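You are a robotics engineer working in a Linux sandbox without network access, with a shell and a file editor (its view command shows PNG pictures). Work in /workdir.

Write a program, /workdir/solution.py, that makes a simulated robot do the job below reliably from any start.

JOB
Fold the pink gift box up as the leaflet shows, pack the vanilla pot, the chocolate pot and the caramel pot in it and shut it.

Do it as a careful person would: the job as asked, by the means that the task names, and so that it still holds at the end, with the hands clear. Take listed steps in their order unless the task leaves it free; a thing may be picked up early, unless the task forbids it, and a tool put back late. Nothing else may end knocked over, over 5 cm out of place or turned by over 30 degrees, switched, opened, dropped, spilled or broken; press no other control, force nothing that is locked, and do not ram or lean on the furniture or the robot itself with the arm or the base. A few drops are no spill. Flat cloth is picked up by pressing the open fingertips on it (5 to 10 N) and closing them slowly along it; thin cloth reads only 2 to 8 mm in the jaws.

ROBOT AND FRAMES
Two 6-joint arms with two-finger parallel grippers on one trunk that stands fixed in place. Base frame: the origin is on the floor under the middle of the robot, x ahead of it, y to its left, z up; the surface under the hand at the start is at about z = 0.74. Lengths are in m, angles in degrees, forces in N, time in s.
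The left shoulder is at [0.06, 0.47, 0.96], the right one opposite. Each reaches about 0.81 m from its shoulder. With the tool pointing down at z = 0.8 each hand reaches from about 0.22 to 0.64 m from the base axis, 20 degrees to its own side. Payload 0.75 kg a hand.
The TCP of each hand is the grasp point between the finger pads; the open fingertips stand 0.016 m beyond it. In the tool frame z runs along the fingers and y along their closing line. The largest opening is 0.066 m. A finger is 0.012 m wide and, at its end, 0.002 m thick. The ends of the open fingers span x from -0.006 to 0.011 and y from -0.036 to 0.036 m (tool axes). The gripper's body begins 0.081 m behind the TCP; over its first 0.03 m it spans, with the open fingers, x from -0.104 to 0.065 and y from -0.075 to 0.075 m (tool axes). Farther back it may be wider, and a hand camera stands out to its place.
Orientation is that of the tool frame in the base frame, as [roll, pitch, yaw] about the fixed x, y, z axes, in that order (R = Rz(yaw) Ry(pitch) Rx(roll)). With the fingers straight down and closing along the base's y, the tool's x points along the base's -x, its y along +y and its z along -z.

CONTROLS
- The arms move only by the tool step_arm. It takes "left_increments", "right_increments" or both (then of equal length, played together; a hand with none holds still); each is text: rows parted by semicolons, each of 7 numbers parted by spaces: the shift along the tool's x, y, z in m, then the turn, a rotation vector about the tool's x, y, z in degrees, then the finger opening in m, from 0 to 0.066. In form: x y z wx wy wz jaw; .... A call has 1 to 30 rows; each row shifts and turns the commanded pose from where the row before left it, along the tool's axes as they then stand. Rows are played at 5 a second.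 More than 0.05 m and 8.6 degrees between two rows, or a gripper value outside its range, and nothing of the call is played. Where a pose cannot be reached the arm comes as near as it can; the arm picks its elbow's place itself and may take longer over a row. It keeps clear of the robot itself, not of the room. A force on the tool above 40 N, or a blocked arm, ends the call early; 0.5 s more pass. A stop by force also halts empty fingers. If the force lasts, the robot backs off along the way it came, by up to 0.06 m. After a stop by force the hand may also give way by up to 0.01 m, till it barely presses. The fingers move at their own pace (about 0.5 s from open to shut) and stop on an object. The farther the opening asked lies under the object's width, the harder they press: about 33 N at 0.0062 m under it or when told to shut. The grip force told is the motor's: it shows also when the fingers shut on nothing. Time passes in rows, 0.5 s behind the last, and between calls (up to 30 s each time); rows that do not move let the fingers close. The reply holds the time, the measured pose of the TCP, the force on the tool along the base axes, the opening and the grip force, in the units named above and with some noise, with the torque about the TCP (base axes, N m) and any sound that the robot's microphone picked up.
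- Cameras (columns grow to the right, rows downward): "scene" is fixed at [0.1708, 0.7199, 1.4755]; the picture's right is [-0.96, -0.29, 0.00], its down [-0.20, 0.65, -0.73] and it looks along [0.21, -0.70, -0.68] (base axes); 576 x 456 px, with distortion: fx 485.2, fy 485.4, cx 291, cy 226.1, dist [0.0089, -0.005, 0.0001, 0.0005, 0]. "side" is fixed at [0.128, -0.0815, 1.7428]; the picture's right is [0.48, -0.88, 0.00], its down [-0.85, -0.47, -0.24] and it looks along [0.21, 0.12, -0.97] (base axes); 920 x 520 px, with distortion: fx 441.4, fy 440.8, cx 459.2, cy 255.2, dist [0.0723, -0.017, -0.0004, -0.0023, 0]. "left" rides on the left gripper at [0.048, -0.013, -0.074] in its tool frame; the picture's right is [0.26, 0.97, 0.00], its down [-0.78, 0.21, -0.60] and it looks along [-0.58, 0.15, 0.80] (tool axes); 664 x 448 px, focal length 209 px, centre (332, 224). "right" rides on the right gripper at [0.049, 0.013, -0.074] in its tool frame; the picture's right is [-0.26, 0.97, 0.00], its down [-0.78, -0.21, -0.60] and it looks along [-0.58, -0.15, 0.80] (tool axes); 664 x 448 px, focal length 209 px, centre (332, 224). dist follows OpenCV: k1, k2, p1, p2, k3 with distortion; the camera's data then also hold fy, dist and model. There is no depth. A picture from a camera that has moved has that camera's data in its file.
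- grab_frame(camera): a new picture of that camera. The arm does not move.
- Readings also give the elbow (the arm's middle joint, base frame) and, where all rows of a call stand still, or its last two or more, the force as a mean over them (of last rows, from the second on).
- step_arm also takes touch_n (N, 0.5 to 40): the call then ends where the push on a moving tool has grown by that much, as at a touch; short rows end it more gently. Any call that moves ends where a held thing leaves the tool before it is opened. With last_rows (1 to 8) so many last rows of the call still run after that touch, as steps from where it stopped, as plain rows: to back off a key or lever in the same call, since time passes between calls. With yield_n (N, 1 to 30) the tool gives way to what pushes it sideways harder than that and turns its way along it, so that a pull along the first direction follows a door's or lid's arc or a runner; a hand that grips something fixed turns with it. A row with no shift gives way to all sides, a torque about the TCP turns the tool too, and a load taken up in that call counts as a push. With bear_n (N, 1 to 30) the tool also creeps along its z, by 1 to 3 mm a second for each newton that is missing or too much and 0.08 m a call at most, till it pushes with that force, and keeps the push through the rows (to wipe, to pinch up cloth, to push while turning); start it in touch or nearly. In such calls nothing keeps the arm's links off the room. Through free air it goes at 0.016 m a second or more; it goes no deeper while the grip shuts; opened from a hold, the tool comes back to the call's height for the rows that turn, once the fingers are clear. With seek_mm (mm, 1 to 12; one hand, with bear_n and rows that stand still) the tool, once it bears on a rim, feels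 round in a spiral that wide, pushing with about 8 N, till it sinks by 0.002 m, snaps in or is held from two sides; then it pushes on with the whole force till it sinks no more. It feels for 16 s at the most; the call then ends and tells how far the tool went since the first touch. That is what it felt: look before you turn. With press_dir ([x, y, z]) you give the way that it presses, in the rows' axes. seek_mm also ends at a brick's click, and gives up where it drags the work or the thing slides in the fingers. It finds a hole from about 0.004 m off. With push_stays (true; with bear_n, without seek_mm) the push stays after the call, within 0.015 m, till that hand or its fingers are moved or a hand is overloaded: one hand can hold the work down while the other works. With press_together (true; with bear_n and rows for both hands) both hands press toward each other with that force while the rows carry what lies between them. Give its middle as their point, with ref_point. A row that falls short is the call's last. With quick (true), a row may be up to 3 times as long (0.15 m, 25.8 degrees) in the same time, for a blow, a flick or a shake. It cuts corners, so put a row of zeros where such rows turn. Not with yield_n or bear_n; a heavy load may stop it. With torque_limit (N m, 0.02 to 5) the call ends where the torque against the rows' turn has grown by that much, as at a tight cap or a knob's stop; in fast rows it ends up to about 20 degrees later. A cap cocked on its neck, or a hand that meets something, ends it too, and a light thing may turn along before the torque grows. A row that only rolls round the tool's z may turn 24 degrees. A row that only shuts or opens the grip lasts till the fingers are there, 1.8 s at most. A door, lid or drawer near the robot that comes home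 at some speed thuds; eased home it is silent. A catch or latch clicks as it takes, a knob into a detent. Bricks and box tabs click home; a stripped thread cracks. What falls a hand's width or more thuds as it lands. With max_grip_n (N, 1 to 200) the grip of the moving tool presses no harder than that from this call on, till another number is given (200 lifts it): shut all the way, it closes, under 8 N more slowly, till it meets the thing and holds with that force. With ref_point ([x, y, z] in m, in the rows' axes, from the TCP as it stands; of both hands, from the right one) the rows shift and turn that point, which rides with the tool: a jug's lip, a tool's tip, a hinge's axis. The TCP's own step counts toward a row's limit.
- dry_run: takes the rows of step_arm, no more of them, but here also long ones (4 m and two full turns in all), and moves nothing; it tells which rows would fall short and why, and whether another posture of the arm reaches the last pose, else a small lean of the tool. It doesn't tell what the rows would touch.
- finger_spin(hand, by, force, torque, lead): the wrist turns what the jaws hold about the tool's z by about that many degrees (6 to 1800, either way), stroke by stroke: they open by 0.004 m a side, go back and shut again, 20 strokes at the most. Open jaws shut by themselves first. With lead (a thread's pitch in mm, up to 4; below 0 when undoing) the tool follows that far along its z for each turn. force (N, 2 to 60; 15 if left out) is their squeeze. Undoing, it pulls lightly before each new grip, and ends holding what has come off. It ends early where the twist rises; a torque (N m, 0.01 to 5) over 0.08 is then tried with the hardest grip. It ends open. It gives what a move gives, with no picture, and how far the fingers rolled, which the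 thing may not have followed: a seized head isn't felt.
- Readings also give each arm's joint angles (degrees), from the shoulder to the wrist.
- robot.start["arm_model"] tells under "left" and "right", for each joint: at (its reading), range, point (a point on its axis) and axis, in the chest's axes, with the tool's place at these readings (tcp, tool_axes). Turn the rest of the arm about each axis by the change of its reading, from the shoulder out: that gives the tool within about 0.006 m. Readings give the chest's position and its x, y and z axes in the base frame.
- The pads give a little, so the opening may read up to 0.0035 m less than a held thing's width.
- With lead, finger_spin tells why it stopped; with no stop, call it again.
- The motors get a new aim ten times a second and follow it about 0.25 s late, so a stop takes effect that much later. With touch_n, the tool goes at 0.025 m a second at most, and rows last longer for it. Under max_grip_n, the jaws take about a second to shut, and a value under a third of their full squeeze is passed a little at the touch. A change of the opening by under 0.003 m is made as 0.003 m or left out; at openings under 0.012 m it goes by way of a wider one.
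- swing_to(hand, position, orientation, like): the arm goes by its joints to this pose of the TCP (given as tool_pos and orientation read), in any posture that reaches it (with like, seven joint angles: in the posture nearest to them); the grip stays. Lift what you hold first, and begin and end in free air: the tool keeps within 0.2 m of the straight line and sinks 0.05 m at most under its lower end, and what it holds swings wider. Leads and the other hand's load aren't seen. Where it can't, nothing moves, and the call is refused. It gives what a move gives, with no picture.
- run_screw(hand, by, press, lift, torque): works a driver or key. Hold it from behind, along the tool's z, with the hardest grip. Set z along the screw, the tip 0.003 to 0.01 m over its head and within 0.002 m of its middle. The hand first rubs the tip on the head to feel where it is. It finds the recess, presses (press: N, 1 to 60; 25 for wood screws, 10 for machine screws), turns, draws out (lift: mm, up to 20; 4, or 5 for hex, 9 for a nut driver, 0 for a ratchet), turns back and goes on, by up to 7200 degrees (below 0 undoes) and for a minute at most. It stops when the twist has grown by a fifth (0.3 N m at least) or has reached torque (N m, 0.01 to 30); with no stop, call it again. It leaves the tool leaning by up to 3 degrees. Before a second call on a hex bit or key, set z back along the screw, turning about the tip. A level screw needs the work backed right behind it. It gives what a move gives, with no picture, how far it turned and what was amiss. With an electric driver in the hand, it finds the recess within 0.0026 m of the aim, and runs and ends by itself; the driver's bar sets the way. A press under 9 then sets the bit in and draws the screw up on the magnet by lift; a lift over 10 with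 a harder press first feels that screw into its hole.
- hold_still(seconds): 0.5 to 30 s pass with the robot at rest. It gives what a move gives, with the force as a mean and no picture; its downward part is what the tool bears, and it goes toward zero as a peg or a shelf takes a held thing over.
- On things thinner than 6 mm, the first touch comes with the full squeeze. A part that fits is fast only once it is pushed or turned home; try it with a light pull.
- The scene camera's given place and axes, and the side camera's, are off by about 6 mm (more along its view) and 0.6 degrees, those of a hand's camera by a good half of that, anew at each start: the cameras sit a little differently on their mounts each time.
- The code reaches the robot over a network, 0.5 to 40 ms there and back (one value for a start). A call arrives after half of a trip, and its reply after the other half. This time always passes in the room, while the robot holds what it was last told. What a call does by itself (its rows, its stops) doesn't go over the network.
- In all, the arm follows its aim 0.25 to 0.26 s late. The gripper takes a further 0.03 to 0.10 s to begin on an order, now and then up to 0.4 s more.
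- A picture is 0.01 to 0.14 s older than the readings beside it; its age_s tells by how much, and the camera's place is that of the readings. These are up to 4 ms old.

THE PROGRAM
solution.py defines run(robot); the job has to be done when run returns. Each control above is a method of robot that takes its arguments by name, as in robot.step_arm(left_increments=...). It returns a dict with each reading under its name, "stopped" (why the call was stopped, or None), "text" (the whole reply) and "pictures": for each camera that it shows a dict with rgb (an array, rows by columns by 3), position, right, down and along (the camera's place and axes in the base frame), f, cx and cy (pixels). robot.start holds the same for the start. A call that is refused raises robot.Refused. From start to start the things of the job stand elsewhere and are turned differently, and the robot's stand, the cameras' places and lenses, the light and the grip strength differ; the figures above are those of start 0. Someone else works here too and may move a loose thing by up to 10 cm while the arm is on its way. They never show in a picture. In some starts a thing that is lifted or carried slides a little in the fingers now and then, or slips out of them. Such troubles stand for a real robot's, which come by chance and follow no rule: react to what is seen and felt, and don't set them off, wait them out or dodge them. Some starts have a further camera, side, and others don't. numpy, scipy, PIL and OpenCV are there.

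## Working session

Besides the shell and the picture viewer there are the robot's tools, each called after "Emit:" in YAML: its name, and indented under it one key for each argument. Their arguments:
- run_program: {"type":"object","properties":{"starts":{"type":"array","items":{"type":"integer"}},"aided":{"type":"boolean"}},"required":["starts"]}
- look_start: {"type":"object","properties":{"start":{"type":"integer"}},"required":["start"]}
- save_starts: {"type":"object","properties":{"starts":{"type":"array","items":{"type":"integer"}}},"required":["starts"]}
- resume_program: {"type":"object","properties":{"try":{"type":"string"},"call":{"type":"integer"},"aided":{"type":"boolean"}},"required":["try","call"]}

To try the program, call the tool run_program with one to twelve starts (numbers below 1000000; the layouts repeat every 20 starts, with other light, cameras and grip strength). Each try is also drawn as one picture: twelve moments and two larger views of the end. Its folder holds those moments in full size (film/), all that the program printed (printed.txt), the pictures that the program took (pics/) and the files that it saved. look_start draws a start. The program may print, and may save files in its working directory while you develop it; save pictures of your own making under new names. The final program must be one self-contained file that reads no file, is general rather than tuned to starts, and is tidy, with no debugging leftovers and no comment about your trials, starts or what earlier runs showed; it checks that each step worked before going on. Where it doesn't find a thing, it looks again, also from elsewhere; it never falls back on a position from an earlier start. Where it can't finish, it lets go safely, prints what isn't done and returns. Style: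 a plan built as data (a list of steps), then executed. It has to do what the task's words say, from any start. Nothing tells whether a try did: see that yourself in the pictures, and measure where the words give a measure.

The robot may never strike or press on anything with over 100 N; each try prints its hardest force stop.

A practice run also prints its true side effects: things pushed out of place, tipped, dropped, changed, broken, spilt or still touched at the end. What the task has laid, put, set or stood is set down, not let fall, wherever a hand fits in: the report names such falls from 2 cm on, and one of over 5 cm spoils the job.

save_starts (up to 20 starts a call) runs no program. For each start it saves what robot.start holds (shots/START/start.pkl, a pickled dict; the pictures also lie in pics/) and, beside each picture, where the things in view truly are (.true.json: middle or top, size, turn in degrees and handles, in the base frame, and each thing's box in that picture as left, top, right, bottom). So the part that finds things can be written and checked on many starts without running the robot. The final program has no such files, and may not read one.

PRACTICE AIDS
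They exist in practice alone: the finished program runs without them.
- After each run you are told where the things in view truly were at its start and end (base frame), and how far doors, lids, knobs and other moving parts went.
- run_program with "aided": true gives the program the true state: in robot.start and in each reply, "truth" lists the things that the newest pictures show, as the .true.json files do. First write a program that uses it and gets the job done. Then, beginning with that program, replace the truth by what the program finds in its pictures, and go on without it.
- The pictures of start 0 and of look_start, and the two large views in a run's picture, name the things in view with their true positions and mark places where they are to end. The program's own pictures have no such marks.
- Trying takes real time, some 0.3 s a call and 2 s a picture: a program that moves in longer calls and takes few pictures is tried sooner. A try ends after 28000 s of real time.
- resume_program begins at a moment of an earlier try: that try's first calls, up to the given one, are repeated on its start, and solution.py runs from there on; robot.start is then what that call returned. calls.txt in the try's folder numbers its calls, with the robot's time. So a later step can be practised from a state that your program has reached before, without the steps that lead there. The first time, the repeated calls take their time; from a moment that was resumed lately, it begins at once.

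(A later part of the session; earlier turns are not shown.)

```bash
cd /workdir; wc -l src/*.py dev/lab.py; cat src/p1_model.py
```

```text
  272 src/p1_model.py
  364 src/p2_vision.py
  185 src/p3_arm.py
  220 src/p4_worker.py
  224 src/p5_skills.py
  161 src/p6_ends.py
  132 src/p7_pots.py
  144 src/p8_lid.py
   74 src/p9_plan.py
   92 dev/lab.py
 1868 total
from collections import namedtuple

import cv2
import numpy as np
from scipy.spatial import ConvexHull
from scipy.spatial.transform import Rotation

MM = 0.001
HANDS = LEFT, RIGHT = "left", "right"
SIDE = {LEFT: -1, RIGHT: 1}
TABLE_Z = 0.74
U, V, W = np.eye(3)
inv, norm = np.linalg.inv, np.linalg.norm


class Trouble(Exception):
    """A move or a look did not go as planned."""


# ---------------------------------------------------------------- geometry

def cos(degrees):
    return np.cos(np.radians(degrees))


def sin(degrees):
    return np.sin(np.radians(degrees))


def ramp(first, last, stride):
    """Values after the first up to the last, at most a stride apart."""
    return np.linspace(first, last, int(np.max(np.abs(np.subtract(last, first))) / stride) + 2)[1:]


def unit(v):
    v = np.asarray(v, float)
    return v / (norm(v, axis=-1, keepdims=True) + 1e-12)


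def turn(rotvec):
    return cv2.Rodrigues(np.asarray(rotvec, float))[0]


def turn_of(matrix):
    return Rotation.from_matrix(matrix[:3, :3]).as_rotvec()


def frame(position=(0, 0, 0), axes=np.eye(3)):
    pose = np.eye(4)
    pose[:3, :3], pose[:3, 3] = axes, position
    return pose


def hinge(point, axis, angle):
    axes = turn(axis * angle)
    return frame(point - axes @ point, axes)


def apply(pose, points):
    return np.asarray(points) @ pose[:3, :3].T + pose[:3, 3]


def twists_of(pose):
    """Six rows (spin, velocity): shifts along the pose's axes, then turns about them."""
    axes = pose[:3, :3].T
    return np.block([[np.zeros((3, 3)), axes], [axes, np.cross(pose[:3, 3], axes)]])


def nudge(six):
    return frame(six[:3], turn(six[3:]))


def lattice(*values):
    return np.stack(np.meshgrid(*values, indexing="ij"), -1).reshape(-1, len(values)).astype(float)


# ---------------------------------------------------------------- the box
# Box frame: u to the right, v to the back, w up, from the table under the floor's middle.

CARD = 1.5 * MM


class Panel:
    def __init__(self, name, parent, outline, mirror=(1, 1)):
        """The outline (mm, on the flat blank) begins with the crease to the parent."""
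        self.name, self.parent = name, parent
        flat = np.array(outline, float) * mirror * MM
        self.outline = np.c_[flat, np.full(len(flat), CARD / 2)]
        self.middle = self.outline.mean(0)
        along = unit(np.roll(self.outline, -1, 0) - self.outline)
        outward = np.cross(along, W)
        self.outward = outward * np.sign(((self.outline - self.middle) * outward).sum(1))[:, None]
        self.pivot, self.axis = self.outline[0], np.cross(-self.outward[0], W)

    def covers(self, points):
        return (points @ self.outward.T <= (self.outline * self.outward).sum(1)).all(-1)


def make_panels():
    wall = [(-103.5, 51), (103.5, 51), (103.5, 106.8), (-103.5, 106.8)]
    ear = [(103.5, 53.8), (103.5, 105), (126, 104.7), (151, 90.3), (151, 56.5), (148.5, 54)]
    wing = [(97.5, 202), (97.5, 108), (110, 112), (124, 121.5), (136.5, 136), (146.8, 153), (146.8, 185)]
    tuck = [(94.2, 206), (94.2, 238), (91.5, 247), (85, 254), (76, 257)]
    panels = [
        Panel("floor", None, [(-105.8, -51), (105.8, -51), (105.8, 51), (-105.8, 51)]),
        Panel("front", "floor", wall, (1, -1)),
        Panel("back", "floor", wall),
        Panel("lid", "back", [(-97.5, 106.8), (97.5, 106.8), (97.5, 206), (-97.5, 206)]),
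        Panel("tuck", "lid", [(-94.2, 206)] + tuck + [(-u, v) for u, v in tuck[:0:-1]]),
    ]
    for side, s in zip(HANDS, (-1, 1)):
        panels += [
            Panel(side + " front ear", "front", ear, (s, -1)),
            Panel(side + " back ear", "back", ear, (s, 1)),
            Panel(side + " outer", "floor", [(105.8, -51.5), (105.8, 51.5), (161.7, 51.5), (161.7, -51.5)], (s, 1)),
            Panel(side + " top", side + " outer", [(161.7, -49), (161.7, 49), (166.7, 49), (166.7, -49)], (s, 1)),
            Panel(side + " inner", side + " top", [(166.7, -49), (166.7, 49), (221, 46), (221, -46)], (s, 1)),
            Panel(side + " wing", "lid", wing, (s, 1)),
        ]
    return panels


PANELS = make_panels()
INDEX = {p.name: i for i, p in enumerate(PANELS)}


def make_carries():
    """carries[i, j]: folding panel i takes panel j along."""
    carries = np.eye(len(PANELS), dtype=bool)
    for j, panel in enumerate(PANELS[1:], 1):
        carries[:, j] |= carries[:, INDEX[panel.parent]]
    return carries


CARRIES = make_carries()


def panel_poses(base, angles):
    poses = [base]
    for panel, angle in zip(PANELS[1:], angles):
        poses.append(poses[INDEX[panel.parent]] @ hinge(panel.pivot, panel.axis, angle))
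    return np.array(poses)


def make_rims(spacing=4 * MM):
    """Points along all panel borders: place, outward way, panel, and the panel joined there (or -1)."""
    rims = []
    for i, panel in enumerate(PANELS):
        for k, (a, b) in enumerate(zip(panel.outline, np.roll(panel.outline, -1, 0))):
            count = int(norm(b - a) / spacing)
            for share in (np.arange(count) + 0.5) / max(count, 1):
                point = a + share * (b - a)
                probe = point + panel.outward[k] * 0.5 * MM
                joined = [j for j, other in enumerate(PANELS) if j != i and other.covers(probe)]
                thumb_notch = panel.name == "front" and k == 2 and abs(point[0]) < 11 * MM
                tab = panel.name.endswith("inner") and k == 2 and abs(point[1]) < 10 * MM
                if not (thumb_notch or tab):
                    rims.append((point, panel.outward[k], i, joined[0] if joined else -1))
    return [np.array(column) for column in zip(*rims)]


def make_faces(spacing=7 * MM):
    """Points spread over the blank, and the panel of each."""
    steps = np.arange(-40, 40) * spacing
    points = lattice(steps, steps, [CARD / 2])
    owners = np.array([panel.covers(points) for panel in PANELS])
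    return points[owners.any(0)], owners.argmax(0)[owners.any(0)]


RIM_POINT, RIM_OUT, RIM_PANEL, RIM_JOINED = make_rims()
FACE_POINT, FACE_PANEL = make_faces()


def folded(poses, points, panels):
    """Where points of the flat blank lie when its panels have these poses."""
    return np.einsum("nij,nj->ni", poses[panels, :3, :3], points) + poses[panels, :3, 3]


def ray_hits(poses, eye, points):
    """For each panel and point: where the ray from the eye meets the panel (1 at the point), else inf."""
    hits = np.full((len(PANELS), len(points)), np.inf)
    for i, (panel, pose) in enumerate(zip(PANELS, poses)):
        back = inv(pose)
        start = apply(back, eye)
        way = apply(back, points) - start
        reach = (CARD / 2 - start[2]) / (way[:, 2] + 1e-12)
        inside = panel.covers(start + reach[:, None] * way) & (reach > 0)
        hits[i, inside] = reach[inside]
    return hits


# ---------------------------------------------------------------- the pots

POT_RADIUS, POT_HEIGHT, BOARD_HEIGHT = 24.5 * MM, 43 * MM, 10 * MM
RING = np.c_[cos(np.arange(0, 360, 15)), sin(np.arange(0, 360, 15)), np.zeros(24)]
POT_SKIN = np.vstack([RING * POT_RADIUS, RING * POT_RADIUS / 2, RING * POT_RADIUS - POT_HEIGHT * W])


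# ---------------------------------------------------------------- the robot

TIP = frame(np.array([3.3, 0, 17.5]) * MM)
FINGER = np.array([(8.3, 0, 17.5), (-1.6, 0, 17.5), (8.3, 2.5, 17.5), (-1.6, 2.5, 17.5), (20, 26.5, -38),
                   (-22, 26.5, -38), (-27, 7, -50), (-27, 27, -50), (25, 7.5, -54), (25, 27, -54)]) * MM
CARRIAGE = lattice((-20, 20), (7.5, 28), (-54, -71)) * MM
BODY = [lattice((-30, 28), (-75, 75), (-81, -105)) * MM, lattice((-104, -55), (-22, 22), (-85, -140)) * MM,
        lattice((-60, 30), (-28, 28), (-100, -190)) * MM, lattice((30, 65), (-26, 26), (-66, -98)) * MM]
FINGER_EDGES = np.array([[(-2.8, 0.5, 14.2), (-23.8, 6.4, -42.4)], [(6.3, 0.2, 17.5), (0.4, 0.2, 17.5)],
                         [(8.4, 4.2, 15.0), (14.5, 16.8, -14.9)]]) * MM
JAW_PLANES = [ConvexHull(part).equations for part in (FINGER, CARRIAGE)]
BODY_PLANES = [np.unique(ConvexHull(part).equations.round(6), axis=0) for part in BODY]
NEAREST_X = 0.175


def hand_parts(jaw):
    """The hand's convex parts in the tool frame: two fingers, their carriages, then the body."""
    return [(part + (0, jaw / 2, 0)) * (1, s, 1) for part in (FINGER, CARRIAGE) for s in (-1, 1)] + BODY


def clearance(tool, jaw, points):
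    """The least gap between a hand and these points, the table or the robot's own base."""
    local = apply(inv(tool), points)
    beside = np.c_[local[:, 0], np.abs(local[:, 1]) - jaw / 2, local[:, 2]]
    pairs = [(beside, planes) for planes in JAW_PLANES] + [(local, planes) for planes in BODY_PLANES]
    lowest = apply(tool, np.vstack(hand_parts(jaw))).min(0)
    return min(lowest[0] - NEAREST_X, lowest[2] - TABLE_Z,
               *((planes[:, :3] @ near.T + planes[:, 3:]).max(0).min() for near, planes in pairs))


class Chain:
    """The six moving joints of one arm."""
    JOINTS = [0, 1, 3, 4, 5, 6]

    def __init__(self, model, chest):
        self.rest = np.radians(model["at"])[self.JOINTS]
        self.limits = np.radians(model["range"])[self.JOINTS]
        self.safe_limits = self.limits + np.radians([3, -3])
        self.safe_limits[[2, 4], 0] = np.radians([22, 6])
        self.points = apply(chest, np.array(model["point"])[self.JOINTS])
        self.axes = unit(np.array(model["axis"])[self.JOINTS]) @ chest[:3, :3].T
        self.tool = chest @ frame(model["tcp"], Rotation.from_matrix(np.transpose(model["tool_axes"])).as_matrix())

    def forward(self, joints):
        """Tool pose, and a point and the axis of each joint."""
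        pose, points, axes = np.eye(4), [], []
        for point, axis, angle in zip(self.points, self.axes, joints - self.rest):
            points.append(apply(pose, point))
            axes.append(pose[:3, :3] @ axis)
            pose = pose @ hinge(point, axis, angle)
        return pose @ self.tool, np.array(points), np.array(axes)

    def solve(self, goal, joints, safe=False):
        """Joint angles near the given ones for a tool pose, and by how much they miss it (m).
        Safe ones keep off the joints' ends, the stretched elbow and the straight wrist."""
        joints, limits = np.array(joints, float), self.safe_limits if safe else self.limits
        for _ in range(50):
            pose, points, axes = self.forward(joints)
            miss = np.r_[goal[:3, 3] - pose[:3, 3], 0.2 * turn_of(goal[:3, :3] @ pose[:3, :3].T)]
            if norm(miss) < 2e-5:
                break
            jacobian = np.vstack([np.cross(axes, pose[:3, 3] - points).T, 0.2 * axes.T])
            step = jacobian.T @ np.linalg.solve(jacobian @ jacobian.T + 2e-5 * np.eye(6), miss)
            joints = np.clip(joints + step * min(1, 0.25 / np.abs(step).max()), *limits.T)
        return joints, norm(miss)

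    def posture(self, goal):
        """Joint angles for a tool pose, with the elbow up and the wrist unflipped."""
        way = goal[:3, 3] - 0.15 * goal[:3, 2] - self.points[0]
        side = np.sign(self.points[0][1])
        seed = np.r_[-side * np.arctan2(way[1], way[0]), np.radians([25, 100, 0, 55, 0])]
        seed[5] = turn_of(inv(self.forward(seed)[0]) @ goal) @ self.tool[:3, :3].T @ self.axes[5]
        tries = [self.solve(goal, seed + (0, 0, 0, 0, 0, shift), True) for shift in (0, -2 * np.pi * np.sign(seed[5]))]
        return min(tries, key=lambda found: found[1])[0]
```

```bash
cd /workdir; cat src/p2_vision.py
```

```text
from p1_model import *


# ---------------------------------------------------------------- seeing

class Picture:
    """One camera picture, with the arms' state at that moment."""

    def __init__(self, camera, data, joints, jaws):
        self.camera, self.rgb, self.joints, self.jaws = camera, data["rgb"], joints, jaws
        axes = Rotation.from_matrix(np.c_[data["right"], data["down"], data["along"]]).as_matrix()
        self.told = frame(data["position"], axes)
        self.focal = np.array([data["f"], data.get("fy", data["f"])])
        self.centre = np.array([data["cx"], data["cy"]]) - 0.5
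        self.lens = data.get("dist", np.zeros(5))
        self.size = np.array(self.rgb.shape[1::-1])
        red, green, blue = cv2.split(np.log(cv2.GaussianBlur(self.rgb.astype(np.float32), (0, 0), 0.7) + 8))
        self.light = (red + green + blue) / 3
        self.hue = cv2.merge([red - green, blue - green])
        self.pink = self.pinkness()
        self.colour = cv2.merge([self.light, red - green, blue - green])
        self.clear, self.matches = None, np.zeros(0, bool)

    def pinkness(self):
        """0 to 1 for each pixel, scaled to the card's colour in this picture."""
        magenta, blue = self.hue.sum(2), self.hue[..., 1]
        sure = (magenta > 0.25) & (blue > 0.03) & (self.hue[..., 0] > 0.1) & (self.light > 4.2)
        level = np.median(magenta[sure]) if sure.sum() > 200 else 0.45
        return np.clip((magenta + 0.1) / (0.85 * level + 0.1), 0, 1).astype(np.float32)

    def project(self, pose, points):
        local = apply(inv(pose), points)
        depth = local[..., 2]
        x, y = np.moveaxis(np.clip(local[..., :2] / np.maximum(depth, 1e-3)[..., None], -30, 30), -1, 0)
        k1, k2, p1, p2, _ = self.lens
        r2 = np.minimum(x * x + y * y, 2.5)
        gain = 1 + k1 * r2 + k2 * r2 * r2
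        bent = np.stack([x * gain + 2 * p1 * x * y + p2 * (r2 + 2 * x * x),
                         y * gain + 2 * p2 * x * y + p1 * (r2 + 2 * y * y)], -1)
        return bent * self.focal + self.centre, depth

    def ray(self, pose, pixels):
        matrix = np.array([[self.focal[0], 0, self.centre[0]], [0, self.focal[1], self.centre[1]], [0, 0, 1]])
        flat = cv2.undistortPoints(np.array(pixels, float).reshape(-1, 1, 2), matrix, np.array(self.lens, float))
        return np.c_[flat[:, 0], np.ones(len(flat))] @ pose[:3, :3].T

    def fill(self, mask, pose, points, value=1):
        """Paint the convex hull of the points, cut off in front of the lens."""
        depth = apply(inv(pose), points)[:, 2] - 0.008
        ahead, behind = depth > 0, depth <= 0
        if ahead.any():
            share = depth[ahead][:, None] / (depth[ahead][:, None] - depth[behind])
            cuts = points[ahead][:, None] + share[..., None] * (points[behind] - points[ahead][:, None])
            pixels = self.project(pose, np.vstack([points[ahead], cuts.reshape(-1, 3)]))[0]
            cv2.fillConvexPoly(mask, cv2.convexHull(np.round(pixels).astype(np.int32)), value)


def sample(image, pixels, outside=0.0):
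    pixels = np.asarray(pixels, np.float32)
    shape = pixels.shape[:-1]
    pixels = pixels.reshape(shape[0], -1, 2)
    values = cv2.remap(image, pixels, None, cv2.INTER_LINEAR, borderMode=cv2.BORDER_CONSTANT, borderValue=outside)
    return values.reshape(shape + image.shape[2:])


def strongest(score, offsets, window):
    """Sub-pixel place and height of the best peak in each row, near ones preferred."""
    rows = np.arange(len(score))[:, None]
    near = np.exp(-0.5 * (offsets / (0.7 * window[:, None])) ** 2) * (np.abs(offsets) <= window[:, None])
    best = (score * near).argmax(1)[:, None]
    around = np.clip(best + np.arange(-3, 4), 0, len(offsets) - 1)
    peak = score[rows, around].max(1)
    weight = np.maximum(score[rows, around] - 0.5 * peak[:, None], 0) + 1e-9
    return (weight * offsets[around]).sum(1) / weight.sum(1), peak


class Tracker:
    """One Gaussian estimate of the box's place and folds, the joints' offsets and the cameras' mounts."""
    BOX, FOLDS = np.arange(6), np.arange(6, 22)
    OFFSETS = {"left": np.arange(22, 28), "right": np.arange(28, 34)}
    PLAY = {"left": np.arange(34, 40), "right": np.arange(40, 46)}
    MOUNT = {name: np.arange(46, 52) + 6 * i for i, name in enumerate(("left", "right", "scene", "side"))}
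    PLAY_SPREAD = np.r_[[0.6 * MM] * 3, np.radians([0.15] * 3)]

    def __init__(self, chains):
        self.chains, self.pots = chains, {}
        self.x, spread = np.zeros(70), np.full(70, 1e-4)
        self.x[2], spread[2] = TABLE_Z, 1 * MM
        for hand in HANDS:
            spread[self.OFFSETS[hand]] = np.radians([0.9, 0.6, 0.9, 1.8, 2.0, 2.0])
            spread[self.PLAY[hand]] = self.PLAY_SPREAD
            spread[self.MOUNT[hand]] = np.r_[[3.5 * MM] * 3, np.radians([0.25] * 3)]
        for name in ("scene", "side"):
            spread[self.MOUNT[name]] = np.r_[5 * MM, 5 * MM, 12 * MM, np.radians([0.5] * 3)]
        self.cov = np.diag(spread ** 2)

    # ---- what is believed

    def box(self):
        return frame(self.x[:3], turn((0, 0, self.x[5])) @ turn((self.x[3], self.x[4], 0)))

    def desk(self):
        """The box's frame as it would lie flat on the table."""
        return frame(self.x[:3], turn((0, 0, self.x[5])))

    def poses(self):
        return panel_poses(self.box(), self.x[self.FOLDS])

    def faces(self):
        return folded(self.poses(), FACE_POINT, FACE_PANEL)

    def angle(self, name):
        return np.degrees(self.x[5 + INDEX[name]])

    def tool(self, hand, joints):
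        return self.chains[hand].forward(joints + self.x[self.OFFSETS[hand]])[0] @ nudge(self.x[self.PLAY[hand]])

    def eye(self, picture):
        name = picture.camera
        if name not in HANDS:
            return picture.told @ nudge(self.x[self.MOUNT[name]])
        mount = inv(self.chains[name].forward(picture.joints[name])[0]) @ picture.told
        return self.tool(name, picture.joints[name]) @ mount @ nudge(self.x[self.MOUNT[name]])

    # ---- changing the belief by hand

    def reset(self, indices, spread, values=None):
        self.cov[indices, :] = self.cov[:, indices] = 0
        self.cov[indices, indices] = np.square(spread)
        if values is not None:
            self.x[indices] = values

    def expect(self, name, angle, spread):
        self.reset(5 + INDEX[name], np.radians(spread), np.radians(angle))

    def loosen(self, shift):
        """The box may have slid by about that much (m), and its folds may have crept."""
        self.cov[[0, 1, 5], [0, 1, 5]] += np.square([shift, shift, shift / 0.12])
        self.cov[self.FOLDS, self.FOLDS] += np.radians(1.2) ** 2

    # ---- measuring

    def clear_view(self, picture, pots=()):
        """1 where neither an arm nor one of these pots can be in the picture."""
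        eye, mask = self.eye(picture), np.zeros(picture.size[::-1], np.uint8)
        for hand in HANDS:
            tool, parts = self.tool(hand, picture.joints[hand]), hand_parts(picture.jaws[hand])
            for part in parts[:5] if hand == picture.camera else parts:
                picture.fill(mask, eye, apply(tool, part))
            if hand != picture.camera:
                points = self.chains[hand].forward(picture.joints[hand] + self.x[self.OFFSETS[hand]])[1]
                cube = lattice(*[(-0.033, 0.033)] * 3)
                for a, b in ((1, 2), (2, 4), (4, 5)):
                    picture.fill(mask, eye, np.vstack([points[a] + cube, points[b] + cube]))
        for cap in pots:
            picture.fill(mask, eye, cap + POT_SKIN)
        return (1 - cv2.dilate(mask, np.ones((7, 7), np.uint8))).astype(np.float32)

    def rims_in_view(self, picture, only=None):
        """The visible border points: place, pixel, way across the edge, panel, and whether card lies behind."""
        eye, poses = self.eye(picture), self.poses()
        keep = np.ones(len(RIM_PANEL), bool) if only is None else only[RIM_PANEL]
        panel, joined, pose = RIM_PANEL[keep], RIM_JOINED[keep], poses[RIM_PANEL[keep]]
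        point = folded(poses, RIM_POINT[keep], panel)
        out, normal = np.einsum("nij,nj->ni", pose[:, :3, :3], RIM_OUT[keep]), pose[:, :3, 2]
        sight = unit(eye[:3, 3] - point)
        facing = (sight * normal).sum(1)
        other = poses[joined][:, :3, 2]
        flat = (joined >= 0) & ((normal * other).sum(1) > np.cos(np.radians(25)))
        hollow = (joined >= 0) & (facing > 0) & ((sight * other).sum(1) > 0)
        hits = ray_hits(poses, eye[:3, 3], point - out * MM)
        hits[panel, np.arange(len(panel))] = np.inf
        point = point + np.sign(facing)[:, None] * normal * CARD / 2
        pixel, depth = picture.project(eye, point)
        along = unit(picture.project(eye, point + np.cross(out, normal) * MM)[0] - pixel)
        across = np.c_[along[:, 1], -along[:, 0]]
        across *= np.sign(((picture.project(eye, point + out * MM)[0] - pixel) * across).sum(1))[:, None]
        seen = (~flat & ~hollow & (hits.min(0) > 1) & (np.abs(facing) > 0.05) & (depth > 0.02)
                & (np.abs(pixel - picture.size / 2) < picture.size / 2 - 3).all(1))
        point, pixel, across, panel, depth = (a[seen] for a in (point, pixel, across, panel, depth))
        if not seen.any():
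            return point, pixel, across, panel, np.zeros(0, bool)
        beyond = eye[:3, 3] + picture.ray(eye, pixel + 3 * across) * depth[:, None]
        return point, pixel, across, panel, np.isfinite(ray_hits(poses, eye[:3, 3], beyond).min(0))

    @staticmethod
    def edge_scores(picture, pixel, across, on_card, offsets):
        """How much each place along each search line looks like a border of the card."""
        step = offsets[1] - offsets[0]
        gap = int(round(2.5 / step))
        wide = offsets[0] + step * (np.arange(len(offsets) + gap) - gap / 2)
        line = pixel[:, None] + wide[None, :, None] * across[:, None]
        side = np.c_[across[:, 1], -across[:, 0]][:, None] * 1.5
        pink, light = (sum(sample(image, line + k * side) for k in (-1, 0, 1)) / 3
                       for image in (picture.pink, picture.light))
        free = sample(picture.clear, line) > 0.99
        usable = free[:, gap:] & free[:, :-gap]
        colour = np.maximum(pink[:, :-gap] - pink[:, gap:], 0)
        shade = np.abs(light[:, :-gap] - light[:, gap:]) * (pink[:, :-gap] > 0.55)
        return np.where(on_card[:, None], np.tanh(shade * 5), colour) * usable, usable

    @staticmethod
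    def leverage(picture, eye, point, across):
        """Rows that turn a twist of the point into its shift in pixels across the edge."""
        pixel = picture.project(eye, point)[0]
        slope = np.stack([((picture.project(eye, point + d * 1e-5)[0] - pixel) * across).sum(1) / 1e-5
                          for d in np.eye(3)], 1)
        return np.c_[np.cross(point, slope), slope]

    def box_rows(self, picture, point, across, panel):
        name, eye, poses = picture.camera, self.eye(picture), self.poses()
        lever = self.leverage(picture, eye, point, across)
        rows = np.zeros((len(point), len(self.x)))
        rows[:, :3] = lever[:, 3:]
        rows[:, 3:6] = lever @ twists_of(self.desk())[3:].T
        for i, fold in enumerate(PANELS[1:], 1):
            axis = poses[i][:3, :3] @ fold.axis
            rows[:, 5 + i] = lever @ np.r_[axis, np.cross(apply(poses[i], fold.pivot), axis)] * CARRIES[i, panel]
        rows[:, self.MOUNT[name]] = -lever @ twists_of(eye).T
        if name in HANDS:
            tool, points, axes = self.chains[name].forward(picture.joints[name] + self.x[self.OFFSETS[name]])
            rows[:, self.OFFSETS[name]] = -lever @ np.c_[axes, np.cross(points, axes)].T
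            rows[:, self.PLAY[name]] = -lever @ twists_of(tool).T
        return rows

    def window(self, rows, cov, widest):
        return np.clip(2.5 * np.sqrt(((rows @ cov) * rows).sum(1)), 3, widest)

    def measure_box(self, picture, cov, widest):
        point, pixel, across, panel, on_card = self.rims_in_view(picture)
        if not len(point):
            return np.zeros((0, len(self.x))), np.zeros(0), np.zeros(0), np.zeros(0)
        rows = self.box_rows(picture, point, across, panel)
        window = self.window(rows, cov, widest)
        offsets = np.arange(-np.ceil(window.max()), np.ceil(window.max()) + 0.1, 0.5)
        score, usable = self.edge_scores(picture, pixel, across, on_card, offsets)
        shift, peak = strongest(score, offsets, window)
        weight = (peak > 0.25) * np.where(on_card, 0.5, 1.0) * np.minimum(peak * 2, 1)
        picture.matches = ((weight > 0) & (np.abs(shift) < 2))[usable[:, len(offsets) // 2] & ~on_card]
        return rows, shift, weight, window

    def measure_fingers(self, picture, cov, widest):
        """The fingers' own edges tell how the hand's camera sits on its mount."""
        hand = picture.camera
        eye, tool = self.eye(picture), self.tool(hand, picture.joints[hand])
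        share = np.linspace(0, 1, 10)[:, None]
        jaw = np.array([0, picture.jaws[hand] / 2, 0])
        parts = [(((a + share * (b - a)) + jaw) * (1, s, 1), np.tile((b - a) * (1, s, 1), (10, 1)),
                  np.tile((jaw + (2 * MM, 4 * MM, -8 * MM)) * (1, s, 1), (10, 1)))
                 for a, b in FINGER_EDGES for s in (-1, 1)]
        point, along, core = (np.vstack(column) for column in zip(*parts))
        pixel = picture.project(eye, apply(tool, point))[0]
        along = unit(picture.project(eye, apply(tool, point + along * 0.01))[0] - pixel)
        across = np.c_[along[:, 1], -along[:, 0]]
        across *= np.sign(((pixel - picture.project(eye, apply(tool, core))[0]) * across).sum(1))[:, None]
        rows = np.zeros((len(point), len(self.x)))
        rows[:, self.MOUNT[hand]] = -self.leverage(picture, eye, apply(tool, point), across) @ twists_of(eye).T
        window = self.window(rows, cov, widest)
        offsets = np.arange(-np.ceil(window.max()), np.ceil(window.max()) + 0.1, 0.5)
        red = cv2.GaussianBlur(picture.rgb[..., 0].astype(np.float32), (0, 0), 0.6)
        inner, outer = (sample(red, pixel[:, None] + (offsets + d)[None, :, None] * across[:, None]) for d in (-1, 1))
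        shift, peak = strongest(np.maximum(outer - inner, 0), offsets, window)
        return rows, shift, (peak > 25) * 2.0, window

    def fit(self, pictures, measure, widths):
        """Iterated, outlier-proof update of the belief from the edges that measure finds."""
        prior, cov = self.x.copy(), self.cov.copy()
        scale = np.sqrt(np.diag(cov))
        known = inv(cov / np.outer(scale, scale))
        for widest in widths:
            rows, shift, weight, window = (np.concatenate(c) for c in zip(*(measure(p, cov, widest) for p in pictures)))
            rows, change = rows * scale, np.zeros(len(scale))
            for tightness in (1.0, 0.7, 0.45, 0.3, 0.3, 0.3):
                slack = np.maximum(window * tightness, 0.8)
                trust = weight / (1 + ((shift - rows @ change) / slack) ** 2) ** 2 / (4 * slack ** 2)
                total = known + rows.T @ (rows * trust[:, None])
                change = np.linalg.solve(total, rows.T @ (trust * shift) - known @ ((self.x - prior) / scale))
            self.x = self.x + change * scale
        self.cov = inv(total) * np.outer(scale, scale)
        self.cov = (self.cov + self.cov.T) / 2

    def seat_camera(self, picture):
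        self.fit([picture], self.measure_fingers, (20, 10, 5, 3, 3))

    def update(self, pictures, widest=30):
        """Fit the belief to the pictures. Gives the share of the box's outline that is where it is believed."""
        for picture in pictures:
            if picture.camera in HANDS:
                self.reset(self.PLAY[picture.camera], self.PLAY_SPREAD, 0)
            picture.clear = self.clear_view(picture, self.pots.values())
        widths = [w for w in (45, 45, 30, 30, 20, 20, 12, 12, 7, 5, 3, 3, 3) if w <= widest]
        self.fit(pictures, self.measure_box, widths)
        matches = np.concatenate([picture.matches for picture in pictures])
        return (matches.sum() + 8) / (len(matches) + 8)

    # ---- searching

    def search_box(self, pictures, cell=5 * MM, layer=15 * MM):
        """Put the box, folded as believed, where on the table it covers the most pink."""
        shape = apply(inv(self.desk()), self.faces())[::3]
        xs, ys, rim = np.arange(-0.12, 0.86, cell), np.arange(-0.5, 0.72, cell), 60
        zs = TABLE_Z + np.arange(0, shape[:, 2].max() + layer, layer)
        points = lattice(xs, ys, zs).reshape(len(xs), len(ys), len(zs), 3)
        worth = sum(sample((2 * p.pink - 1.1) * self.clear_view(p), p.project(self.eye(p), points)[0]) for p in pictures)
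        worth, found = np.ascontiguousarray(np.moveaxis(worth, 2, 0)), []
        for yaw in np.radians(np.arange(-180, 1, 3)):
            cells = np.round(shape @ turn(yaw * W).T / (cell, cell, layer)).astype(int)
            cover = sum(worth[max(k, 0), rim + i:i - rim, rim + j:j - rim] for i, j, k in cells)
            i, j = np.unravel_index(cover.argmax(), cover.shape)
            found.append((cover.max(), xs[rim + i], ys[rim + j], yaw))
        self.reset([0, 1, 5], [10 * MM, 10 * MM, np.radians(3)], max(found)[1:])

    def fold_score(self, picture, group):
        """How well a group of panels fits the picture: borders that are there, less card that is not."""
        pixel, depth = picture.project(self.eye(picture), self.faces()[group[FACE_PANEL]])
        missing = (sample(picture.pink, pixel) < 0.4) * sample(picture.clear, pixel)
        score = -0.5 * missing[depth > 0.02].sum()
        _, pixel, across, _, on_card = self.rims_in_view(picture, group)
        if len(pixel):
            edges, usable = self.edge_scores(picture, pixel, across, on_card, np.arange(-2.5, 2.6, 0.5))
            score += ((edges.max(1) - 0.3) * usable.all(1)).sum()
        return score

    def search_folds(self, pictures, likely):
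        """Find folds that were just worked on: each lies about between its former and its likely angle."""
        former = {name: self.angle(name) for name in likely}
        for name, angle in likely.items():
            self.expect(name, angle, 5)
        for picture in pictures:
            picture.clear = self.clear_view(picture, self.pots.values())
        for name in sorted(likely, key=INDEX.get):
            group = CARRIES[INDEX[name]].copy()
            for other in likely:
                if other != name and group[INDEX[other]]:
                    group &= ~CARRIES[INDEX[other]]
            low, high = sorted((former[name], likely[name]))
            angles, scores = np.arange(low - 15, high + 16, 2), []
            for angle in angles:
                self.expect(name, angle, 3)
                scores.append(sum(self.fold_score(picture, group) for picture in pictures))
            prior = 3 * np.log(1 + ((angles - likely[name]) / 8) ** 2)
            self.expect(name, angles[np.argmax(scores - prior)], 3)

    def caps_in(self, picture, middle, reach):
        """Round, evenly coloured pot caps around a point and at its height: (score, place, colour)."""
        steps = np.arange(-reach - 0.03, reach + 0.03, MM)
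        points = middle + lattice(steps, steps, [0]).reshape(len(steps), len(steps), 3)
        pixel, depth = picture.project(self.eye(picture), points)
        colour, clear = sample(picture.colour, pixel), sample(self.clear_view(picture), pixel) * (depth > 0.02)
        own = cv2.blur(colour, (15, 15))

        def beside(image, way):
            return cv2.warpAffine(image, np.c_[np.eye(2), -way[1::-1] / MM], clear.shape)

        total, seen = np.zeros((2,) + clear.shape, np.float32)
        for way in RING:
            inner, outer = (beside(colour, way * (POT_RADIUS + gap)) for gap in (-2.5 * MM, 1.5 * MM))
            visible = beside(clear, way * POT_RADIUS).astype(np.float32)
            rim = np.tanh(norm(inner - outer, axis=2) / 0.15)
            total += visible * rim / (1 + (norm(inner - own, axis=2) / 0.2) ** 4)
            seen += visible
        score = cv2.GaussianBlur(total / np.maximum(seen, 18) * clear, (0, 0), 1)
        peaks = (score > 0.4) & (score == cv2.dilate(score, np.ones((25, 25))))
        return [(score[i, j], points[i, j], own[i, j]) for i, j in np.argwhere(peaks)]
```

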